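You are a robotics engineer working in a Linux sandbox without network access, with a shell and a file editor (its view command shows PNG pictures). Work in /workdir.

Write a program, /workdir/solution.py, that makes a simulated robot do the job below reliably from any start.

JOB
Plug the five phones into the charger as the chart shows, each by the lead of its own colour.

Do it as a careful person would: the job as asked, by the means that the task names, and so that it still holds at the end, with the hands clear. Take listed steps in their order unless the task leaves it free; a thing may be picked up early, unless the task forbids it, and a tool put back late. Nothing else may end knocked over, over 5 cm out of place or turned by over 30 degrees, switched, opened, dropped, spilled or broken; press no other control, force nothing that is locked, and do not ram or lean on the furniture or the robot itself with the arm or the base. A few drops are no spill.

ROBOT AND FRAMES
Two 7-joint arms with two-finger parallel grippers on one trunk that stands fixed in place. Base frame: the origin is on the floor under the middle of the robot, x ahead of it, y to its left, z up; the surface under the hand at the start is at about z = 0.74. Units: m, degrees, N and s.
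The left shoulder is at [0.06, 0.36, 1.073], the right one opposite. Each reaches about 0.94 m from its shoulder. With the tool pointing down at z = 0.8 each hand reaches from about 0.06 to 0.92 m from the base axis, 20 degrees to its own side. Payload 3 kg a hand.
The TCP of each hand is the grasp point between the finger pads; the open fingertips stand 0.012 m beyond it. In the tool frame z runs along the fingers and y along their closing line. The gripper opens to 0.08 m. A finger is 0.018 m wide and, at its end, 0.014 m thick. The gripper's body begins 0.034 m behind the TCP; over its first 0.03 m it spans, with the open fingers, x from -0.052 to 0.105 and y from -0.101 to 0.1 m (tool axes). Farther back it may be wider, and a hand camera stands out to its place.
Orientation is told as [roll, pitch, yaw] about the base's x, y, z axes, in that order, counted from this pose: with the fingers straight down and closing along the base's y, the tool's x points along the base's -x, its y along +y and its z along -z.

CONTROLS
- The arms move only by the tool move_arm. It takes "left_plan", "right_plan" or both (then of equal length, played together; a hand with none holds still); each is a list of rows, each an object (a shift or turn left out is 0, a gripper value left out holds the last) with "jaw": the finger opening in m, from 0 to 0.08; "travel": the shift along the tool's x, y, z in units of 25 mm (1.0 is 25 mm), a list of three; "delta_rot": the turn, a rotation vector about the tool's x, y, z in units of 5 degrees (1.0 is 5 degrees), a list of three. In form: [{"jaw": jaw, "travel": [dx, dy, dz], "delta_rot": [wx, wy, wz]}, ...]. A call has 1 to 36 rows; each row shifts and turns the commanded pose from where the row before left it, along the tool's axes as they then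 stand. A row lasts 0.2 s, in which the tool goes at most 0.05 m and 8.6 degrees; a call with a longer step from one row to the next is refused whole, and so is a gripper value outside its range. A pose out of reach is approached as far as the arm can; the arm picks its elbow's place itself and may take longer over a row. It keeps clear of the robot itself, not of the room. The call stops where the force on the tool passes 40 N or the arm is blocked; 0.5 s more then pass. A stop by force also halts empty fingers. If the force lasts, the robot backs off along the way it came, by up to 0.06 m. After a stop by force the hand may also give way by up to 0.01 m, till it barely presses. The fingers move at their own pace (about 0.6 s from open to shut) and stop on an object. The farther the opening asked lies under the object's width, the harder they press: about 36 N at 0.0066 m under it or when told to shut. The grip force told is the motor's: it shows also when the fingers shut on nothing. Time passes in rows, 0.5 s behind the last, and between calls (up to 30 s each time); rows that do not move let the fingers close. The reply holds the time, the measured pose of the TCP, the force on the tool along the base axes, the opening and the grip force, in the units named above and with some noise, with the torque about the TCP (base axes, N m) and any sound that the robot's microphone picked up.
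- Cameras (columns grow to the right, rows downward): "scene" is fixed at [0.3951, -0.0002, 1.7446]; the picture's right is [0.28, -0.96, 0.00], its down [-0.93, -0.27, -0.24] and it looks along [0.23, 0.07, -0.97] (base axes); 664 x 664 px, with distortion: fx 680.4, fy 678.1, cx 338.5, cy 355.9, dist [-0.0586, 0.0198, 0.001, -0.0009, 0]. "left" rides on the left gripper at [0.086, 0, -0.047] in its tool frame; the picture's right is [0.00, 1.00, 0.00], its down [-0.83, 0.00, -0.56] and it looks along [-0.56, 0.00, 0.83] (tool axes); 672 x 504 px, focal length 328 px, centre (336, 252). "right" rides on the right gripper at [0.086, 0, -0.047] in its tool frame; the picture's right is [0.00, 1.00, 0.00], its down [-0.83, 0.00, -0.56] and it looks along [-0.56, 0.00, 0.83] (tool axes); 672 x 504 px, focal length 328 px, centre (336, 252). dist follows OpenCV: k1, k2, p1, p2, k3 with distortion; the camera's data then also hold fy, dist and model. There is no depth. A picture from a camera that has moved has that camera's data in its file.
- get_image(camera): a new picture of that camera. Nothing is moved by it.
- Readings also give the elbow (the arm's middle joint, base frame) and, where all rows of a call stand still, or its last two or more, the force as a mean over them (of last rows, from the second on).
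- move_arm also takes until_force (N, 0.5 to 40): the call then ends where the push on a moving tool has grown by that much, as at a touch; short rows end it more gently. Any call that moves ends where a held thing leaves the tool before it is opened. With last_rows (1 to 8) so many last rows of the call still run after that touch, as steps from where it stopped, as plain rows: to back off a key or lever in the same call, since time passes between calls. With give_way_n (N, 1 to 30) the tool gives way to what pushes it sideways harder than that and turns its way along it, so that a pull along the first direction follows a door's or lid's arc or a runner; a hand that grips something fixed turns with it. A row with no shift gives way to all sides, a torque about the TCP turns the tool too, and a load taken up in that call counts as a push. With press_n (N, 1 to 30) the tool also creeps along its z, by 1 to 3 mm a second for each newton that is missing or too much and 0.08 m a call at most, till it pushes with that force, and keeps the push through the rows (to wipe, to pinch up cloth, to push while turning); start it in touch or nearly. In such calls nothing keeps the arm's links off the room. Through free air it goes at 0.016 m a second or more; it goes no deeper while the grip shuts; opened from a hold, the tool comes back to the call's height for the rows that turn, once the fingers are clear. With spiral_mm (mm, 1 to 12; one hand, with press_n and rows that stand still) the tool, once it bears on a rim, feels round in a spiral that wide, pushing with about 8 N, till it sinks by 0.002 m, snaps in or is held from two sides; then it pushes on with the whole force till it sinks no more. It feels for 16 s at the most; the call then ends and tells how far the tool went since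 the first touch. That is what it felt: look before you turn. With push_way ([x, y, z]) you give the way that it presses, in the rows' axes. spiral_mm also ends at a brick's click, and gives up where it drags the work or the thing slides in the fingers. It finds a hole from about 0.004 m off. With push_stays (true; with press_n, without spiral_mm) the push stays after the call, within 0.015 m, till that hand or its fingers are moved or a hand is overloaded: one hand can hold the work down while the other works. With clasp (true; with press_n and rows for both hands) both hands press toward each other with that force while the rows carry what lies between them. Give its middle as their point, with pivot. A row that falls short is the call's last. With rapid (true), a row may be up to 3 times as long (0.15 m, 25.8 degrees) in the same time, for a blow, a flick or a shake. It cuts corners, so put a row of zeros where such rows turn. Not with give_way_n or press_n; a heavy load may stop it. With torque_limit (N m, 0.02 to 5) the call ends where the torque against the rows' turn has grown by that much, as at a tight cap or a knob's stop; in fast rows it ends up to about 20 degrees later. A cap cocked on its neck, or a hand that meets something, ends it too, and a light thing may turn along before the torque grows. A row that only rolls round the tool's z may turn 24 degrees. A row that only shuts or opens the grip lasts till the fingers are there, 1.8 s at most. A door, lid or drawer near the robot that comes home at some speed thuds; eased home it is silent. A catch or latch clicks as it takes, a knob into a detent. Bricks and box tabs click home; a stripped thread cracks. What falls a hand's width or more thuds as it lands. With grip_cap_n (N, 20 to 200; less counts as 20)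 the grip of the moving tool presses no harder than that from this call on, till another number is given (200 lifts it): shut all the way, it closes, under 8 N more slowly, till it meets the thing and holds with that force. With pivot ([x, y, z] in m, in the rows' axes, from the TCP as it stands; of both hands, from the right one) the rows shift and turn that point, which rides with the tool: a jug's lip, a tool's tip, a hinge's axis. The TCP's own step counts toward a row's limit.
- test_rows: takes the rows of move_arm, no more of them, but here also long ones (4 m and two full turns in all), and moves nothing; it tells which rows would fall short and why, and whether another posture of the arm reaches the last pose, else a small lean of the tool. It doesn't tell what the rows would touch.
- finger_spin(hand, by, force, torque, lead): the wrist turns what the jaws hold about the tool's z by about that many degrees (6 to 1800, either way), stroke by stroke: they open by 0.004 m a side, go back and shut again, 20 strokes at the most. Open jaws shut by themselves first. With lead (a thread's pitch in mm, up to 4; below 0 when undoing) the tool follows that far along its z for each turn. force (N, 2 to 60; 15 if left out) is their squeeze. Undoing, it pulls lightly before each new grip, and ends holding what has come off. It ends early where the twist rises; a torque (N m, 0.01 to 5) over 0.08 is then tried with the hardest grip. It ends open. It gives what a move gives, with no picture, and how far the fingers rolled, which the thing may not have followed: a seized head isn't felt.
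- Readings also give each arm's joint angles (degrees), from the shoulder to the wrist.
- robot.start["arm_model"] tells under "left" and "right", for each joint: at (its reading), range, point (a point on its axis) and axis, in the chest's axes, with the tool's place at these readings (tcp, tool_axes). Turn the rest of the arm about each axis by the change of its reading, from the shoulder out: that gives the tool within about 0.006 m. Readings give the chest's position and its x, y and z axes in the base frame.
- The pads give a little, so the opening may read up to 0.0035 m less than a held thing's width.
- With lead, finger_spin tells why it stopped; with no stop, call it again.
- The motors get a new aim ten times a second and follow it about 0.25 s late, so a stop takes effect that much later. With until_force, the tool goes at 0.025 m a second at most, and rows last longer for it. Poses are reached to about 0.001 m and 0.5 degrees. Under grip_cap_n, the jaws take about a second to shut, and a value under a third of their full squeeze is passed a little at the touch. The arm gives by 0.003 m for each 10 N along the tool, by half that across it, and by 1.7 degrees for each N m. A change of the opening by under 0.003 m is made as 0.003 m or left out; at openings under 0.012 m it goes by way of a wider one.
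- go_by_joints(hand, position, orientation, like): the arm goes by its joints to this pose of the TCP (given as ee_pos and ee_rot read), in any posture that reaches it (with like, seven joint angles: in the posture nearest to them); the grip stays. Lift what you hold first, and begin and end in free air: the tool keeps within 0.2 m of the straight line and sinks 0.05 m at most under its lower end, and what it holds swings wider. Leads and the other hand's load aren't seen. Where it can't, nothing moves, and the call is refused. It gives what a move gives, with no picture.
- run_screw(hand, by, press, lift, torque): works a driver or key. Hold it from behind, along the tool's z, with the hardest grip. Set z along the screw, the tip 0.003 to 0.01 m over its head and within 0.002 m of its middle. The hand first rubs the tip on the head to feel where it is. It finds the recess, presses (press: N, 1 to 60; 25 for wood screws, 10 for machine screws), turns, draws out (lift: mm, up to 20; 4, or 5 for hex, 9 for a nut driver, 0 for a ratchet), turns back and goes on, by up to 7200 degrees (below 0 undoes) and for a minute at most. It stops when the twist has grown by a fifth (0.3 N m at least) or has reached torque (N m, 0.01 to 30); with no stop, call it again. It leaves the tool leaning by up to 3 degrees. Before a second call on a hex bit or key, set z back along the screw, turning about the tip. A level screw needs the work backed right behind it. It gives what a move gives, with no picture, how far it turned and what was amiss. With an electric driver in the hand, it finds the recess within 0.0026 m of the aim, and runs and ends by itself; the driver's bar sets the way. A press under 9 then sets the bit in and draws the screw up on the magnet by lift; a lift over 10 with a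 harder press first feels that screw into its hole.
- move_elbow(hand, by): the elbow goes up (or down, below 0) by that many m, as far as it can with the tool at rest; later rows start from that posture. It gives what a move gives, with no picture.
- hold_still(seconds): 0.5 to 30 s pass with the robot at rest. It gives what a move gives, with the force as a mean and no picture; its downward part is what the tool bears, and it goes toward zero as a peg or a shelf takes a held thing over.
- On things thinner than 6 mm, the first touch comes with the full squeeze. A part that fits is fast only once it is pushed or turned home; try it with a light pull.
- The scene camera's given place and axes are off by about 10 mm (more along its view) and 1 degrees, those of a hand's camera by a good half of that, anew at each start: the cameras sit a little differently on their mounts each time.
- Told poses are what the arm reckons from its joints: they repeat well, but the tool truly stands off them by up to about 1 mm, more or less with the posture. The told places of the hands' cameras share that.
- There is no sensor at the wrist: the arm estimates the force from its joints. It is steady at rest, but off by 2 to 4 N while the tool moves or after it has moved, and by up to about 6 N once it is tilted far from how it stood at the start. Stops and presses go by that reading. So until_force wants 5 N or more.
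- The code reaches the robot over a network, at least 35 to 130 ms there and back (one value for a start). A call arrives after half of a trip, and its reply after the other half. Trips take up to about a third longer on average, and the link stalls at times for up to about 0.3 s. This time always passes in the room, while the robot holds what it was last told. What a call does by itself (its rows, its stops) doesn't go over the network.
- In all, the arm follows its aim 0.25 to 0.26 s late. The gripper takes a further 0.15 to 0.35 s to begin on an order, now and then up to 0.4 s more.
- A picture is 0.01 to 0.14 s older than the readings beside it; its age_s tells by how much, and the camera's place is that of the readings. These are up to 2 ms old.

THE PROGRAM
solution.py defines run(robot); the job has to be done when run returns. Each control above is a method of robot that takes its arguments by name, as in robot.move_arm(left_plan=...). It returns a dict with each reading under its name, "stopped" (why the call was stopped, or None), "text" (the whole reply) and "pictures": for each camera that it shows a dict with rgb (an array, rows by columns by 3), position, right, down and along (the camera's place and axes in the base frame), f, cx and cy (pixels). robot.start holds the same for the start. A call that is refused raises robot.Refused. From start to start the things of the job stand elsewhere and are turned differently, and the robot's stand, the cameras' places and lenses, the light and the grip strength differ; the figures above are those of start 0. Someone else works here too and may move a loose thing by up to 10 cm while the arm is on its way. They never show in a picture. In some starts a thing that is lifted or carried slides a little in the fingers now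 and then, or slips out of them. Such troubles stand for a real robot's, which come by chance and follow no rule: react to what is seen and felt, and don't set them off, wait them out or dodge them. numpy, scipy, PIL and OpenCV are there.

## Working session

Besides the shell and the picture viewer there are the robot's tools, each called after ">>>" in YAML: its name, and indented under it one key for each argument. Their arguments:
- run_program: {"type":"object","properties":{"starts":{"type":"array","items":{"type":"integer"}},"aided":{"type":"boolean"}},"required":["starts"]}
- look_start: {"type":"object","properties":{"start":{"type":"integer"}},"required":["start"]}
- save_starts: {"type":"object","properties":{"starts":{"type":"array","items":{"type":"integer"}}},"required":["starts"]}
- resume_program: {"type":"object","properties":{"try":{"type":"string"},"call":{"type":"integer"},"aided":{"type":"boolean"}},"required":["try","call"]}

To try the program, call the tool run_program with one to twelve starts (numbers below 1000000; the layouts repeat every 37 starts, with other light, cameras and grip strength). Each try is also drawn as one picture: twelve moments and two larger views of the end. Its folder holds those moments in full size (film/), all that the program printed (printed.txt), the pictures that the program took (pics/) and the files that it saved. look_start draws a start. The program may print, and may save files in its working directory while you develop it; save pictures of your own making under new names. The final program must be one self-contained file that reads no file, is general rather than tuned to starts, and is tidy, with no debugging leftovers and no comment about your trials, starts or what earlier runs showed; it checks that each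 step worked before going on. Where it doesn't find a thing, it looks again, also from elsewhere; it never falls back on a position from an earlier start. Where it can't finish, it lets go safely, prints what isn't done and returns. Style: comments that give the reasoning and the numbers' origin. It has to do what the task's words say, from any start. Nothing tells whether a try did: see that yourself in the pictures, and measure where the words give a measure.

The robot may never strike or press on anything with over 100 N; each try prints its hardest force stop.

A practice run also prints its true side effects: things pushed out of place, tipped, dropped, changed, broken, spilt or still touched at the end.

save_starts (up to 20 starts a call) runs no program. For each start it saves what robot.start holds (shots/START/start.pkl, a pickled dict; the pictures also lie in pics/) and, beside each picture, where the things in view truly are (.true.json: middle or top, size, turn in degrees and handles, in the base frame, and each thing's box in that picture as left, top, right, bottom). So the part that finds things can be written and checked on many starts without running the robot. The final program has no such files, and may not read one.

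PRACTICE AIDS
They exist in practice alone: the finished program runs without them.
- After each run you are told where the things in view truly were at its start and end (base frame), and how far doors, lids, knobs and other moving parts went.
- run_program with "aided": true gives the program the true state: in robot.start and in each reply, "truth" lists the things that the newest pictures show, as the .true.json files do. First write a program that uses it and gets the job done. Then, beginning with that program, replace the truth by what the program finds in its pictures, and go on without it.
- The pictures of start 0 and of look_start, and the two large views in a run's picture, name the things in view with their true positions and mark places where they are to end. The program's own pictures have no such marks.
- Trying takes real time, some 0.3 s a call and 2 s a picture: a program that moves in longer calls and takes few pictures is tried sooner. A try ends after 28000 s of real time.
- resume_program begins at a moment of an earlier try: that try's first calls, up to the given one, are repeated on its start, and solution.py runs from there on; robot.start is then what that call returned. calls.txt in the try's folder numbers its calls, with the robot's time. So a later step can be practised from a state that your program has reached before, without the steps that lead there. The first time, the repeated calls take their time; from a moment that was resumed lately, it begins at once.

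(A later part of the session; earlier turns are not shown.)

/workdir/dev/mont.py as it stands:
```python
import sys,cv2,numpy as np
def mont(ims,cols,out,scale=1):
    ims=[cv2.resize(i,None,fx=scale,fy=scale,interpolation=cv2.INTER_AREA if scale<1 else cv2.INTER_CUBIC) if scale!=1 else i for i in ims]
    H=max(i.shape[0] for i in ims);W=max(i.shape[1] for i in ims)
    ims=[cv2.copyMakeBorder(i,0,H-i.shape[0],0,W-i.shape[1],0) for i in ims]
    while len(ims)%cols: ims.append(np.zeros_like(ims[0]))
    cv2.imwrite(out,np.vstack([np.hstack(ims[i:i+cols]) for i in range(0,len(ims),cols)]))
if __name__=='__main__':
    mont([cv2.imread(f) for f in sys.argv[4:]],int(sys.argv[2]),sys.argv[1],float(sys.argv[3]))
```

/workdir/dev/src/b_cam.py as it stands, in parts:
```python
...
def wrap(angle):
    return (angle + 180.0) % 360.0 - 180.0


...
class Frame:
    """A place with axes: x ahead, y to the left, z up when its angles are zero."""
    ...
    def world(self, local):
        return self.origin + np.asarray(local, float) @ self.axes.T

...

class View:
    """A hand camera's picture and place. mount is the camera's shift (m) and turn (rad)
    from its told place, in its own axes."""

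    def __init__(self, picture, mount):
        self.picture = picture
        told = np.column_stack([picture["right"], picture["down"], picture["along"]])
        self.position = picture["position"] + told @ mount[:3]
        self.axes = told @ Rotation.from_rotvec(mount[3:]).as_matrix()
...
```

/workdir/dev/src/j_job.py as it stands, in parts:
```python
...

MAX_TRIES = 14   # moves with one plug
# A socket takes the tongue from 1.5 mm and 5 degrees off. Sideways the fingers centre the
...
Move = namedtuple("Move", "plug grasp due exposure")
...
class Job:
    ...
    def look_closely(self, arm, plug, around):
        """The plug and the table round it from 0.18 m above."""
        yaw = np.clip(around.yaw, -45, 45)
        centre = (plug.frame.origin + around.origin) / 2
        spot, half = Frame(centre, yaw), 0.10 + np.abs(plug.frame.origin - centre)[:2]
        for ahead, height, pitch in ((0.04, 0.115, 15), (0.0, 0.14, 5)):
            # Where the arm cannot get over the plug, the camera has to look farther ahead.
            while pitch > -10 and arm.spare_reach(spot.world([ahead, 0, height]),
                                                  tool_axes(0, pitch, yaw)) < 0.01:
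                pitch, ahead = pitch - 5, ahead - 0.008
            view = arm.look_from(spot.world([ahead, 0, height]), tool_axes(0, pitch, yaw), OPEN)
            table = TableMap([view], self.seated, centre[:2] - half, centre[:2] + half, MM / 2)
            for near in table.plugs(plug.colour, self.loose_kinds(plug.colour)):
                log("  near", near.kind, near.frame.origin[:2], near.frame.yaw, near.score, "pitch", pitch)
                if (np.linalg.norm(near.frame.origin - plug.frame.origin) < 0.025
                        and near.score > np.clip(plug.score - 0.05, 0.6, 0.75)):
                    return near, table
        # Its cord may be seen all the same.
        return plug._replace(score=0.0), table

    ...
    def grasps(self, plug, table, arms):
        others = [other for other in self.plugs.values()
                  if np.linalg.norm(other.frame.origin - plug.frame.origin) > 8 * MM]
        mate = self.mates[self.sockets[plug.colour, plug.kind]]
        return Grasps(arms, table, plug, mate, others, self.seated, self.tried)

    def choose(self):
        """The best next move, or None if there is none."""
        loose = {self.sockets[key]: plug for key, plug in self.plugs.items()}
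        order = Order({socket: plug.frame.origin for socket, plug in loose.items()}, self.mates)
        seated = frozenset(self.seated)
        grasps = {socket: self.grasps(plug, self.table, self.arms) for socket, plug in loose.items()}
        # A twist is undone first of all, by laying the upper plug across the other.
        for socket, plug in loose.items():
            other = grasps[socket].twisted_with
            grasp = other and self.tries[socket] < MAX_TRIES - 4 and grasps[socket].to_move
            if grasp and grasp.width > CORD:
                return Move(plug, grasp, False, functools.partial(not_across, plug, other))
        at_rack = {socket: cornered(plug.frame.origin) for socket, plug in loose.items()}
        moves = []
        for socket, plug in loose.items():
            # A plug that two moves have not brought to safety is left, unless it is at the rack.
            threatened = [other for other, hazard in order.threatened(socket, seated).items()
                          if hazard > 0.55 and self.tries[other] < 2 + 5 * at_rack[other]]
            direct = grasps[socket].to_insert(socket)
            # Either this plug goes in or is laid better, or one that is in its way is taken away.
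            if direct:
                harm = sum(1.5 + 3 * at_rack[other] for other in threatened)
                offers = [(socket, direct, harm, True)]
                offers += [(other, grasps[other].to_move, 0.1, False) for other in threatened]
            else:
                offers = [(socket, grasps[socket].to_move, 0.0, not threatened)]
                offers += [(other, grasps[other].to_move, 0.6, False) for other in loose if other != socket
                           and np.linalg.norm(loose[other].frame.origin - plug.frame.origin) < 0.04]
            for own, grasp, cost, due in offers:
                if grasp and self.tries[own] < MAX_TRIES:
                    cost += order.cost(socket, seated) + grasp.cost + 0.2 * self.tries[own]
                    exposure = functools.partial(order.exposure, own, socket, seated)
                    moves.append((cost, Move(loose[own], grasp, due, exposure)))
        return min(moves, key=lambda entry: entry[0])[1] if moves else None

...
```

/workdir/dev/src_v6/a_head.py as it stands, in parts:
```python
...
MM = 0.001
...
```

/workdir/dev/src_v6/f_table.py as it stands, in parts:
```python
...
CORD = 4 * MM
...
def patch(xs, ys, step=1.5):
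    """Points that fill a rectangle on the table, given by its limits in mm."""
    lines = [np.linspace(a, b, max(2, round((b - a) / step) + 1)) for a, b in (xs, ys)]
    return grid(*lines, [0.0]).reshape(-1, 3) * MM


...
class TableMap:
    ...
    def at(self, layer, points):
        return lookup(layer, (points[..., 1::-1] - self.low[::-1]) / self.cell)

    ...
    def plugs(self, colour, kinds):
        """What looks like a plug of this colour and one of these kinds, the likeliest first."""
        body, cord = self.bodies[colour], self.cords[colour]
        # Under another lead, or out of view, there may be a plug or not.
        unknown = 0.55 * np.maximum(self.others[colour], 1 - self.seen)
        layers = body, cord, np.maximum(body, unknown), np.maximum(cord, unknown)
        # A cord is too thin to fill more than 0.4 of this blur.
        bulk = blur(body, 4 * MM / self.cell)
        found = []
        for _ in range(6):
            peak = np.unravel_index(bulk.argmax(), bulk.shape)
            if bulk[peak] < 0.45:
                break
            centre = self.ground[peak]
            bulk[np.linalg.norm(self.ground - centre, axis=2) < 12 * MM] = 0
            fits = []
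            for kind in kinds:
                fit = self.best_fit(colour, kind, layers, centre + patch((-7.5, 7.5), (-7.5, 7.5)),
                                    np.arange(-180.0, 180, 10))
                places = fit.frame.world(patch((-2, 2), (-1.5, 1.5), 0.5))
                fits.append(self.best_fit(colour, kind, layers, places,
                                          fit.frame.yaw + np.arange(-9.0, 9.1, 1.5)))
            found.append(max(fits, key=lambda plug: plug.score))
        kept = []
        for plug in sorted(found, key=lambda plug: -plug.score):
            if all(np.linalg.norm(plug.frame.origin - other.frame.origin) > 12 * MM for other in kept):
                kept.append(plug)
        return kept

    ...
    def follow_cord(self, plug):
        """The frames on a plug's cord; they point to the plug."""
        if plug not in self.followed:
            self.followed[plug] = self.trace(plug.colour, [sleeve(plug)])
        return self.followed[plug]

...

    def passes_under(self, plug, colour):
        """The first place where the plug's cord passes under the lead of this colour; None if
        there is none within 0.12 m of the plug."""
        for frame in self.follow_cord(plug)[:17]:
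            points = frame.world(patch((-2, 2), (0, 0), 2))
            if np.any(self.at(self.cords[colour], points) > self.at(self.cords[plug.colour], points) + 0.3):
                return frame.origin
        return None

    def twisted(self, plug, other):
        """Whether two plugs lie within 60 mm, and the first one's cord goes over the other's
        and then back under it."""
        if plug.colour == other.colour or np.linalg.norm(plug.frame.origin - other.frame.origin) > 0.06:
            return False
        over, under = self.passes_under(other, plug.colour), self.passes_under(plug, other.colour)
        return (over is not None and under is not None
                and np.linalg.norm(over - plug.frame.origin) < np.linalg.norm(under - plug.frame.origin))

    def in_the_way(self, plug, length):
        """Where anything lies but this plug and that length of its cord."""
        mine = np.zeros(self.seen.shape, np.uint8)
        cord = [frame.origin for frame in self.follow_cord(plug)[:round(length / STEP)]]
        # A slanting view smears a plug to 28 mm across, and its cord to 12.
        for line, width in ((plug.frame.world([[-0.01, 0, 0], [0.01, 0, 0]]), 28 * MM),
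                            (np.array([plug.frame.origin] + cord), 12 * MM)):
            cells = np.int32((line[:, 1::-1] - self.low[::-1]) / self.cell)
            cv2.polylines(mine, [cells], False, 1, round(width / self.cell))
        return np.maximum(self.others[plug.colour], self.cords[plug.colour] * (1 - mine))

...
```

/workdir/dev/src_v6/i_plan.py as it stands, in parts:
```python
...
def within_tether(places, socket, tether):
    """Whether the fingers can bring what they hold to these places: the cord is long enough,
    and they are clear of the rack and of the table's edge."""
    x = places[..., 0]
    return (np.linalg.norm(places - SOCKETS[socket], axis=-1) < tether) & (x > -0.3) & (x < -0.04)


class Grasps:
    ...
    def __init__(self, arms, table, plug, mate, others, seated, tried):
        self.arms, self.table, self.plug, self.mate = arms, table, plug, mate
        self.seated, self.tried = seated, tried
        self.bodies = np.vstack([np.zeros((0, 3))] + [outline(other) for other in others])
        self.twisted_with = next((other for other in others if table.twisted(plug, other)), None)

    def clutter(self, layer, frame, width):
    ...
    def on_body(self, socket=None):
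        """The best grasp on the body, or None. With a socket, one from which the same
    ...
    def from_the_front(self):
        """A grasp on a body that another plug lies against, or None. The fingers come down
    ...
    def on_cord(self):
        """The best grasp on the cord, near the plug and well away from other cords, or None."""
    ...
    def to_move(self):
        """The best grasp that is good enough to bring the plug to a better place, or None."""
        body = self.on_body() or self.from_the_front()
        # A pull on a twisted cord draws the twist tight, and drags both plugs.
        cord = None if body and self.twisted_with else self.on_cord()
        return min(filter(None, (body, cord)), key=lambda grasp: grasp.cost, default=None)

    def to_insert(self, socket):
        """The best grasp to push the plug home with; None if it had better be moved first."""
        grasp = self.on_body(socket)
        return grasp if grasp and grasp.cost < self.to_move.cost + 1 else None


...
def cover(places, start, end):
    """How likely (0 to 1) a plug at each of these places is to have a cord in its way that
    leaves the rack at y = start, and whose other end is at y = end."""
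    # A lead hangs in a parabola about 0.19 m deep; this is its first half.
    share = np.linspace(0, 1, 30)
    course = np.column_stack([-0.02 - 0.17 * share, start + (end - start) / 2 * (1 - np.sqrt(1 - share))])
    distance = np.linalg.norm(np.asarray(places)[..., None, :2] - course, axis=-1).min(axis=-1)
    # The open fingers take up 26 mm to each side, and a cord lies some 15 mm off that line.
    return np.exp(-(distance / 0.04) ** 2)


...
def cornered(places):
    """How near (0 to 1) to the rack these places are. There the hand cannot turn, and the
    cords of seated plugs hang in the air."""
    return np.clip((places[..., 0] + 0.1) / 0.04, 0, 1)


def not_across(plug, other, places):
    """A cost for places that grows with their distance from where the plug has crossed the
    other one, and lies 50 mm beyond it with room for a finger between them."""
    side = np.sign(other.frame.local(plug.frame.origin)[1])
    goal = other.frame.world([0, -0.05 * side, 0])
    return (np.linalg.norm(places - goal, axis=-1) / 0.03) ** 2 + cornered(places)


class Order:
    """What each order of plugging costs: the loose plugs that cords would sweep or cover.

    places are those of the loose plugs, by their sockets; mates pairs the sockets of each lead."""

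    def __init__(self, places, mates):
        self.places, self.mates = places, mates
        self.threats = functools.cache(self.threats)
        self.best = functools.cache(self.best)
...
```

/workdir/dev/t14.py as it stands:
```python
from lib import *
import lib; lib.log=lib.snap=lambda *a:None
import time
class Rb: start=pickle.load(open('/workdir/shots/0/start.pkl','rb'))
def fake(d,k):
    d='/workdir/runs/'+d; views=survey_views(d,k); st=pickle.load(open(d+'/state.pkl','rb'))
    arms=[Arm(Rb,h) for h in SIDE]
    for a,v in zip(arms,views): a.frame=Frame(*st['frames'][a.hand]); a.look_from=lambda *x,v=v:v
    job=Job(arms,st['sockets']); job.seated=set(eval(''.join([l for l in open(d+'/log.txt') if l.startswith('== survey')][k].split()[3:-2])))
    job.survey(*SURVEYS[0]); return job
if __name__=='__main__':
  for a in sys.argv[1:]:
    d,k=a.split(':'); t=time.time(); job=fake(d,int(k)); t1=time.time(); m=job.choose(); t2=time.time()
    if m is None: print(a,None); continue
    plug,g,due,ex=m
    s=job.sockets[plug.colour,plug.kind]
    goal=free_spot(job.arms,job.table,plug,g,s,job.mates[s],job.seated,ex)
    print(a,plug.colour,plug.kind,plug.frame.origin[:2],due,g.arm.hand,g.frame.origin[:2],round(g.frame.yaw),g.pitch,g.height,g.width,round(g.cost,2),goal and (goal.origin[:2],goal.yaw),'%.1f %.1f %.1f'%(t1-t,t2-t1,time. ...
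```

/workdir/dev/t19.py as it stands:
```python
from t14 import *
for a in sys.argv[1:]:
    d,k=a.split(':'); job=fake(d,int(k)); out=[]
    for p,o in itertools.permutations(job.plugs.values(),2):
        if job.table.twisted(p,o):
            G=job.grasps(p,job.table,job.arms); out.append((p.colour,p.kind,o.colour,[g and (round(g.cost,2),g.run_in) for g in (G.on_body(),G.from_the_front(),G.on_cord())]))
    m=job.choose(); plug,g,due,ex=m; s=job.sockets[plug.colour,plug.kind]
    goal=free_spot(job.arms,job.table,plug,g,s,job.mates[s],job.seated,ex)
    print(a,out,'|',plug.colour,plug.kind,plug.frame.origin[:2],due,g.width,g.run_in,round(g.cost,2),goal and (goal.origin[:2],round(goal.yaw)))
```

View /workdir/v/a.png

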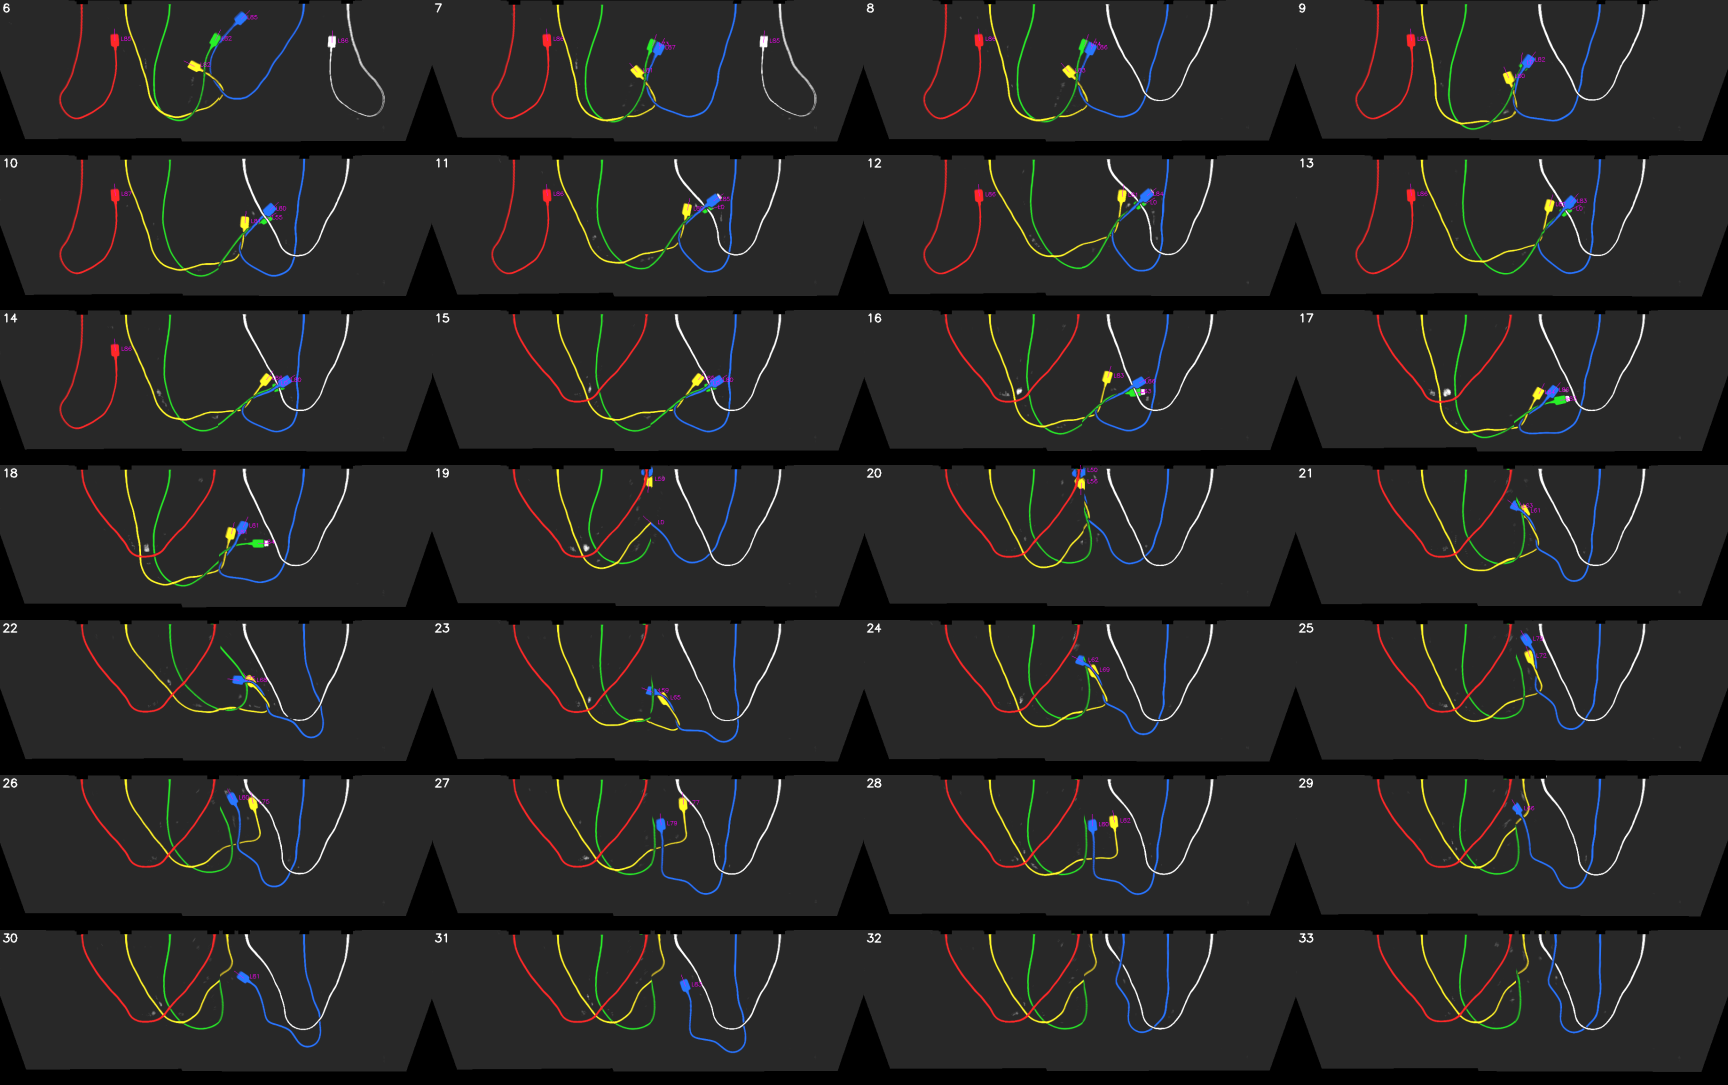

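```bash
cd /workdir/dev; python3 t19.py $(for k in 0 4 5 6 7 8 9 10 11 12 13 15 16 17 22 23 24 25; do echo 038_start129:$k; done) 2>&1 | sed 's/np.float64//g; s/array//; s/038_start//' | cut -c1-260; cd ..; python3 dev/mont.py v/a.png 2 0.9 runs/038_start129/map0[0345].png
```

```text
129:0 [] | red small [-0.0661  0.3018] True 0.013000000000000001 0.0 0.0 (([-0.1028,  0.299 ]), 20)
129:4 [] | yellow small [-0.1658  0.1631] True 0.013000000000000001 0.0 0.06 (([-0.1828,  0.1288]), 23)
129:5 [] | green small [-0.0559  0.0913] True 0.013000000000000001 0.0 0.0 (([-0.1027,  0.1413]), -25)
129:6 [] | blue large [-0.0404 -0.0134] True 0.004 0.0 0.66 (([-0.1311,  0.0248]), -27)
129:7 [] | white large [-0.0902 -0.206 ] True 0.017 0.0 0.0 (([-0.1478, -0.18  ]), 19)
129:8 [] | blue large [-0.1048  0.0169] True 0.017 0.035 0.71 (([-0.13,  0.  ]), -25)
129:9 [('yellow', 'large', 'blue', [((2.24), 0.0), ((0.68), (0.03)), ((1.61), 0.0)])] | yellow large [-0.1657  0.0478] False 0.017 0.0 2.24 (([-0.159 , -0.0205]), 3)
129:10 [('yellow', 'large', 'blue', [((1.97), 0.0), ((0.66), (0.015)), ((1.9), 0.0)])] | yellow large [-0.1441 -0.0215] False 0.017 0.0 1.97 (([-0.129 , -0.0393]), -4)
129:11 [('yellow', 'large', 'blue', [((0.29), 0.0), None, ((1.24), 0.0)])] | yellow large [-0.1173 -0.0432] False 0.017 0.0 0.29 (([-0.093 , -0.0496]), -7)
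129:12 [('yellow', 'large', 'blue', [((0.08), 0.0), None, ((1.16), 0.0)])] | yellow large [-0.088  -0.0495] False 0.017 0.0 0.08 (([-0.1129, -0.0394]), -11)
129:13 [('blue', 'large', 'green', [None, ((0.62), (0.02)), ((1.28), 0.0)])] | blue large [-0.1012 -0.0841] False 0.017 0.02 0.62 (([-0.175, -0.099]), -25)
129:15 [] | yellow large [-0.1489 -0.0665] True 0.017 0.04 0.85 (([-0.14, -0.02]), -20)
129:16 [('blue', 'large', 'green', [None, ((0.78), (0.015)), ((1.26), 0.0)])] | blue large [-0.1551 -0.0859] False 0.017 0.015 0.78 (([-0.2 , -0.05]), -25)
129:17 [('yellow', 'large', 'blue', [None, None, ((1.86), 0.0)])] | blue large [-0.1739 -0.0467] True 0.017 0.025 0.91 (([-0.13, -0.02]), -22)
129:22 [('yellow', 'large', 'blue', [((1.9), 0.0), ((1.27), (0.05)), ((0.98), 0.0)])] | yellow large [-0.1317 -0.0337] False 0.017 0.0 1.9 (([-0.1882, -0.0038]), 25)
129:23 [('yellow', 'large', 'blue', [((1.58), 0.0), None, ((0.99), 0.0)])] | yellow large [-0.1686  0.0056] False 0.017 0.0 1.58 (([-0.1127,  0.0087]), 25)
129:24 [('yellow', 'large', 'blue', [((1.83), 0.0), None, ((1.04), 0.0)])] | yellow large [-0.1098  0.0115] False 0.017 0.0 1.83 (([-0.0827, -0.0013]), 25)
129:25 [('yellow', 'large', 'blue', [((0.74), 0.0), None, ((1.28), 0.0)])] | yellow large [-0.0793  0.0014] False 0.017 0.0 0.74 (([-0.065 , -0.0496]), 5)
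```

View /workdir/v/a.png

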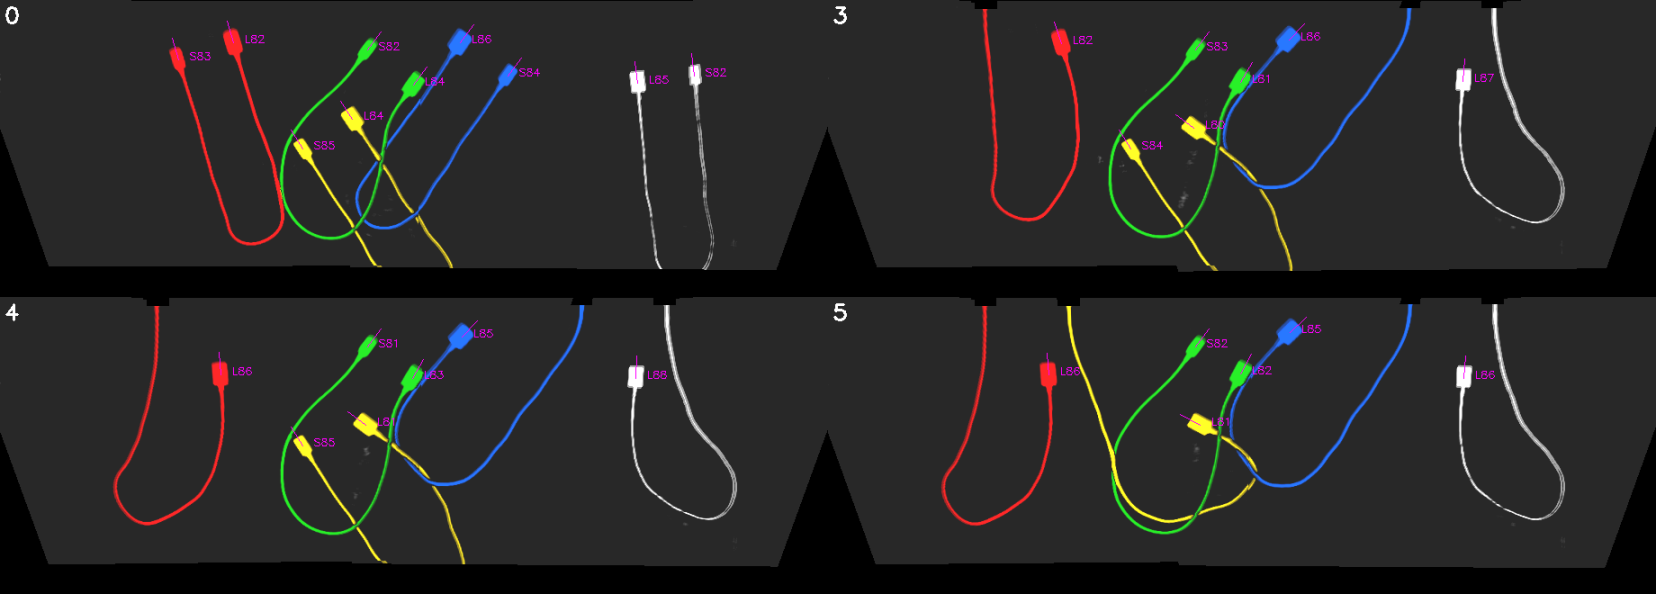

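```bash
cd /workdir; python3 - <<'E'
def sub(f,a,b,n=1):
    s=open(f).read(); assert s.count(a)==n,(f,a,s.count(a)); open(f,'w').write(s.replace(a,b))
F='dev/src/f_table.py'
s=open(F).read(); i=s.index('    def passes_under('); j=s.index('    def in_the_way(')
open(F,'w').write(s[:i]+'''    def passes_under(self, plug, colour):
        """The first frame at which the plug's cord passes under the lead of this colour; None
        if there is none within 0.12 m of the plug."""
        for frame in self.follow_cord(plug)[:17]:
            points = frame.world(patch((-2, 2), (0, 0), 2))
            if np.any(self.at(self.cords[colour], points) > self.at(self.cords[plug.colour], points) + 0.3):
                return frame
        return None

    def untwisted(self, plug, other):
        """Where to lay a plug whose cord goes over that of a nearby one, and then back under
        it. None if their cords are not twisted in that way."""
        if plug.colour == other.colour or distance(plug.frame, other.frame) > 0.06:
            return None
        over, under = self.passes_under(other, plug.colour), self.passes_under(plug, other.colour)
        if not (over and under and distance(over, plug.frame) < distance(under, plug.frame)):
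            return None
        # It belongs on the side where its cord comes out from under the other one; 50 mm off,
        # there is room for a finger between them.
        above = min(self.follow_cord(other), key=lambda frame: distance(frame, under))
        return Frame(other.frame.world([0, np.copysign(0.05, wrap(under.yaw - above.yaw)), 0]))

'''+s[j:])
sub(F,'''all(np.linalg.norm(plug.frame.origin - other.frame.origin) > 12 * MM for other in kept)''','''all(distance(plug.frame, other.frame) > 12 * MM for other in kept)''')
sub('dev/src/b_cam.py','''class View:''','''def distance(frame, other):
    return np.linalg.norm(frame.origin - other.origin)


class View:''')
F='dev/src/i_plan.py'
sub(F,'''        self.twisted_with = next((other for other in others if table.twisted(plug, other)), None)
''','''        self.untwisted = next(filter(None, (table.untwisted(plug, other) for other in others)), None)
''')
sub(F,'body and self.twisted_with else','body and self.untwisted else')
sub(F,'''    def to_insert(self, socket):''','''    def to_untwist(self):
        """The grasp with which a twist can be undone, or None."""
        grasp = self.untwisted and self.to_move
        # 20 mm short of its place, the plug is still across the other one.
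        if grasp and grasp.width > CORD and within_tether(self.untwisted.origin, self.mate, grasp.tether + 0.02):
            return grasp
        return None

    def to_insert(self, socket):''')
s=open(F).read(); i=s.index('def not_across('); j=s.index('class Order:')
open(F,'w').write(s[:i]+'''def off_goal(goal, places):
    """The cost of these places for a plug that is to go to this frame: 1 at 30 mm from it."""
    return (np.linalg.norm(places - goal.origin, axis=-1) / 0.03) ** 2 + cornered(places)


'''+s[j:])
sub(F,'''    distance = np.linalg.norm(np.asarray(places)[..., None, :2] - course, axis=-1).min(axis=-1)''','''    off = np.linalg.norm(np.asarray(places)[..., None, :2] - course, axis=-1).min(axis=-1)''')
sub(F,'np.exp(-(distance / 0.04) ** 2)','np.exp(-(off / 0.04) ** 2)')
sub(F,'''        if grasp and grasp.width > CORD and within_tether(self.untwisted.origin, self.mate, grasp.tether + 0.02):
            return grasp
        return None
''','''        reaches = grasp and within_tether(self.untwisted.origin, self.mate, grasp.tether + 0.02)
        return grasp if reaches and grasp.width > CORD else None
''')
F='dev/src/j_job.py'
sub(F,'''            other = grasps[socket].twisted_with
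            grasp = other and self.tries[socket] < MAX_TRIES - 4 and grasps[socket].to_move
            if grasp and grasp.width > CORD:
                return Move(plug, grasp, False, functools.partial(not_across, plug, other))
''','''            grasp = grasps[socket].to_untwist()
            if grasp and self.tries[socket] < MAX_TRIES - 6:
                return Move(plug, grasp, False, functools.partial(off_goal, grasps[socket].untwisted))
''')
sub(F,'''MAX_TRIES = 14   # moves with one plug''','''MAX_TRIES = 24   # moves with one plug: most need one or two, one in a braid of cords a dozen''')
sub(F,'''                if (np.linalg.norm(near.frame.origin - plug.frame.origin) < 0.025
                        and near.score > np.clip(plug.score - 0.05, 0.6, 0.75)):''','''                if (distance(near.frame, plug.frame) < 0.025
                        and near.score > np.clip(plug.score - 0.05, 0.6, 0.75)):''')
sub(F,'''        others = [other for other in self.plugs.values()
                  if np.linalg.norm(other.frame.origin - plug.frame.origin) > 8 * MM]''','''        others = [other for other in self.plugs.values() if distance(other.frame, plug.frame) > 8 * MM]''')
sub(F,'''                offers += [(other, grasps[other].to_move, 0.6, False) for other in loose if other != socket
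                           and np.linalg.norm(loose[other].frame.origin - plug.frame.origin) < 0.04]''','''                offers += [(other, grasps[other].to_move, 0.6, False) for other in loose
                           if other != socket and distance(loose[other].frame, plug.frame) < 0.04]''')
sub('dev/t19.py','job.table.twisted(p,o)','job.table.untwisted(p,o)')
sub('dev/t19.py',"[g and (round(g.cost,2),g.run_in) for g in (G.on_body(),G.from_the_front(),G.on_cord())]","o.frame.origin[:2].round(3),job.table.untwisted(p,o).origin[:2].round(3),bool(G.to_untwist())")
E
cd dev; python3 t19.py 033_start44:{5,7,12,14,20} 037_start97:7 $(for k in 9 10 11 12 13 16 17 22 23 24 25; do echo 038_start129:$k; done) 2>&1 | sed 's/np.float64//g; s/array//g; s/038_start//' | cut -c1-260; grep "== survey [5-9] " ../runs/038_start129/log.txt; awk '$2>=365 && $2<=420 {printf "%s:%s%s ", $1, $2, ($4=="get_image"?"I":"")}' ../runs/038_start129/calls.txt
```

```text
033_start44:5 [('blue', 'large', 'green', ([-0.072, -0.007]), ([-0.102,  0.034]), True)] | blue large [-0.0755 -0.0475] False 0.017 0.0 0.35 (([-0.0955,  0.0321]), 25)
033_start44:7 [('blue', 'large', 'green', ([-0.06 , -0.012]), ([-0.075,  0.035]), True)] | blue large [-0.0729 -0.0428] False 0.017 0.02 0.62 (([-0.09,  0.03]), 10)
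033_start44:12 [('blue', 'large', 'green', ([-0.132, -0.017]), ([-0.16 ,  0.025]), True)] | blue large [-0.1357 -0.038 ] False 0.017 0.04 1.22 (([-0.17,  0.02]), 25)
033_start44:14 [('blue', 'large', 'green', ([-0.14,  0.01]), ([-0.133,  0.06 ]), True)] | blue large [-0.157  -0.0026] False 0.017 0.035 0.71 (([-0.12,  0.05]), -25)
033_start44:20 [('blue', 'large', 'green', ([-0.11 , -0.002]), ([-0.14 ,  0.039]), True)] | blue large [-0.1135 -0.0232] False 0.017 0.04 2.72 (([-0.14,  0.03]), 25)
037_start97:7 [('blue', 'large', 'green', ([-0.03 ,  0.082]), ([-0.059,  0.123]), True)] | blue large [-0.0633  0.0375] False 0.017 0.0 0.29 (([-0.0827,  0.0987]), 25)
129:9 [('yellow', 'large', 'blue', ([-0.131,  0.004]), ([-0.159, -0.037]), True)] | yellow large [-0.1657  0.0478] False 0.017 0.0 2.24 (([-0.159 , -0.0205]), 3)
129:10 [('yellow', 'large', 'blue', ([-0.117, -0.074]), ([-0.154, -0.109]), False)] | red large [-0.0865  0.2545] True 0.017 0.0 0.0 (([-0.138 ,  0.2591]), -2)
129:11 [('yellow', 'large', 'blue', ([-0.098, -0.099]), ([-0.138, -0.129]), False)] | red large [-0.087   0.2548] True 0.017 0.0 0.0 (([-0.138 ,  0.2591]), -2)
129:12 [('yellow', 'large', 'blue', ([-0.087, -0.102]), ([-0.124, -0.135]), False)] | yellow large [-0.088  -0.0495] True 0.017 0.0 0.14 (([-0.1089, -0.011 ]), 6)
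129:13 [('blue', 'large', 'green', ([-0.118, -0.084]), ([-0.161, -0.109]), True)] | blue large [-0.1012 -0.0841] False 0.017 0.02 0.62 (([-0.175, -0.099]), -25)
129:16 [('blue', 'large', 'green', ([-0.176, -0.077]), ([-0.226, -0.08 ]), True)] | blue large [-0.1551 -0.0859] False 0.017 0.015 0.78 (([-0.2 , -0.05]), -25)
129:17 [('yellow', 'large', 'blue', ([-0.174, -0.047]), ([-0.205, -0.085]), False)] | blue large [-0.1739 -0.0467] True 0.017 0.025 0.91 (([-0.13, -0.02]), -22)
129:22 [('yellow', 'large', 'blue', ([-0.128, -0.009]), ([-0.079, -0.016]), True)] | yellow large [-0.1317 -0.0337] False 0.017 0.0 1.9 (([-0.0882, -0.0238]), 25)
129:23 [('yellow', 'large', 'blue', ([-0.153,  0.031]), ([-0.107,  0.013]), True)] | yellow large [-0.1686  0.0056] False 0.017 0.0 1.58 (([-0.1127,  0.0087]), 25)
129:24 [('yellow', 'large', 'blue', ([-0.089,  0.036]), ([-0.046,  0.01 ]), True)] | yellow large [-0.1098  0.0115] False 0.017 0.0 1.83 (([-0.0827, -0.0013]), 25)
129:25 [('yellow', 'large', 'blue', ([-0.044,  0.009]), ([-0.018, -0.034]), False)] | blue large [-0.0436  0.0087] False 0.004 0.0 1.16 (([-0.1672, -0.1052]), 58)
== survey 5 [5, 6, 8, 9] t 264
== survey 6 [5, 6, 7, 8, 9] t 302
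== survey 7 [5, 6, 7, 8, 9] t 335
== survey 8 [3, 5, 6, 7, 8, 9] t 378
== survey 9 [3, 5, 6, 7, 8, 9] t 411
202:365.1 203:368.1 204:370.5 205:372.2 206:373.4 207:375.4 208:375.5I 209:378.8 210:378.9I 211:383.0 212:385.1 213:385.2I 214:387.3 215:389.7 216:391.7 217:394.8 218:396.4 219:398.0 220:400.5 221:403.8 222:405.7 223:407.5 224:408.9 225:411.1 226:411.1I 227:414.0 228:414.1I 229:418.1 230:420.0 
```

```bash
cd /workdir; ls; cat dev/final.sh; cat dev/mk.sh; wc -l dev/src/*; ls runs | tail -30
```

```text
__pycache__
dev
pics
runs
shots
solution.py
start0
v
#!/bin/bash
cd /workdir; cat dev/src/*.py | grep -vE '^\s*(log\(|snap\(self, views\)|finish\(job\))' > solution.py; python3 -m py_compile solution.py && wc -l solution.py
#!/bin/bash
cd /workdir; cat dev/src/*.py $@ > solution.py; python3 -m py_compile solution.py && wc -l solution.py
   28 dev/src/a_head.py
  106 dev/src/b_cam.py
   62 dev/src/c_pads.py
  121 dev/src/d_rack.py
   92 dev/src/e_chart.py
  245 dev/src/f_table.py
  110 dev/src/g_arm.py
   69 dev/src/h_setup.py
  367 dev/src/i_plan.py
  377 dev/src/j_job.py
 1577 total
033_start43
033_start44
033_start45
033_start46
034_start44
035_start44
036_start48
036_start49
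036_start50
036_start51
036_start52
036_start53
036_start56
036_start81
037_start61
037_start62
037_start63
037_start68
037_start79
037_start84
037_start94
037_start97
038_start118
038_start121
038_start128
038_start129
038_start130
038_start131
038_start133
038_start134
```

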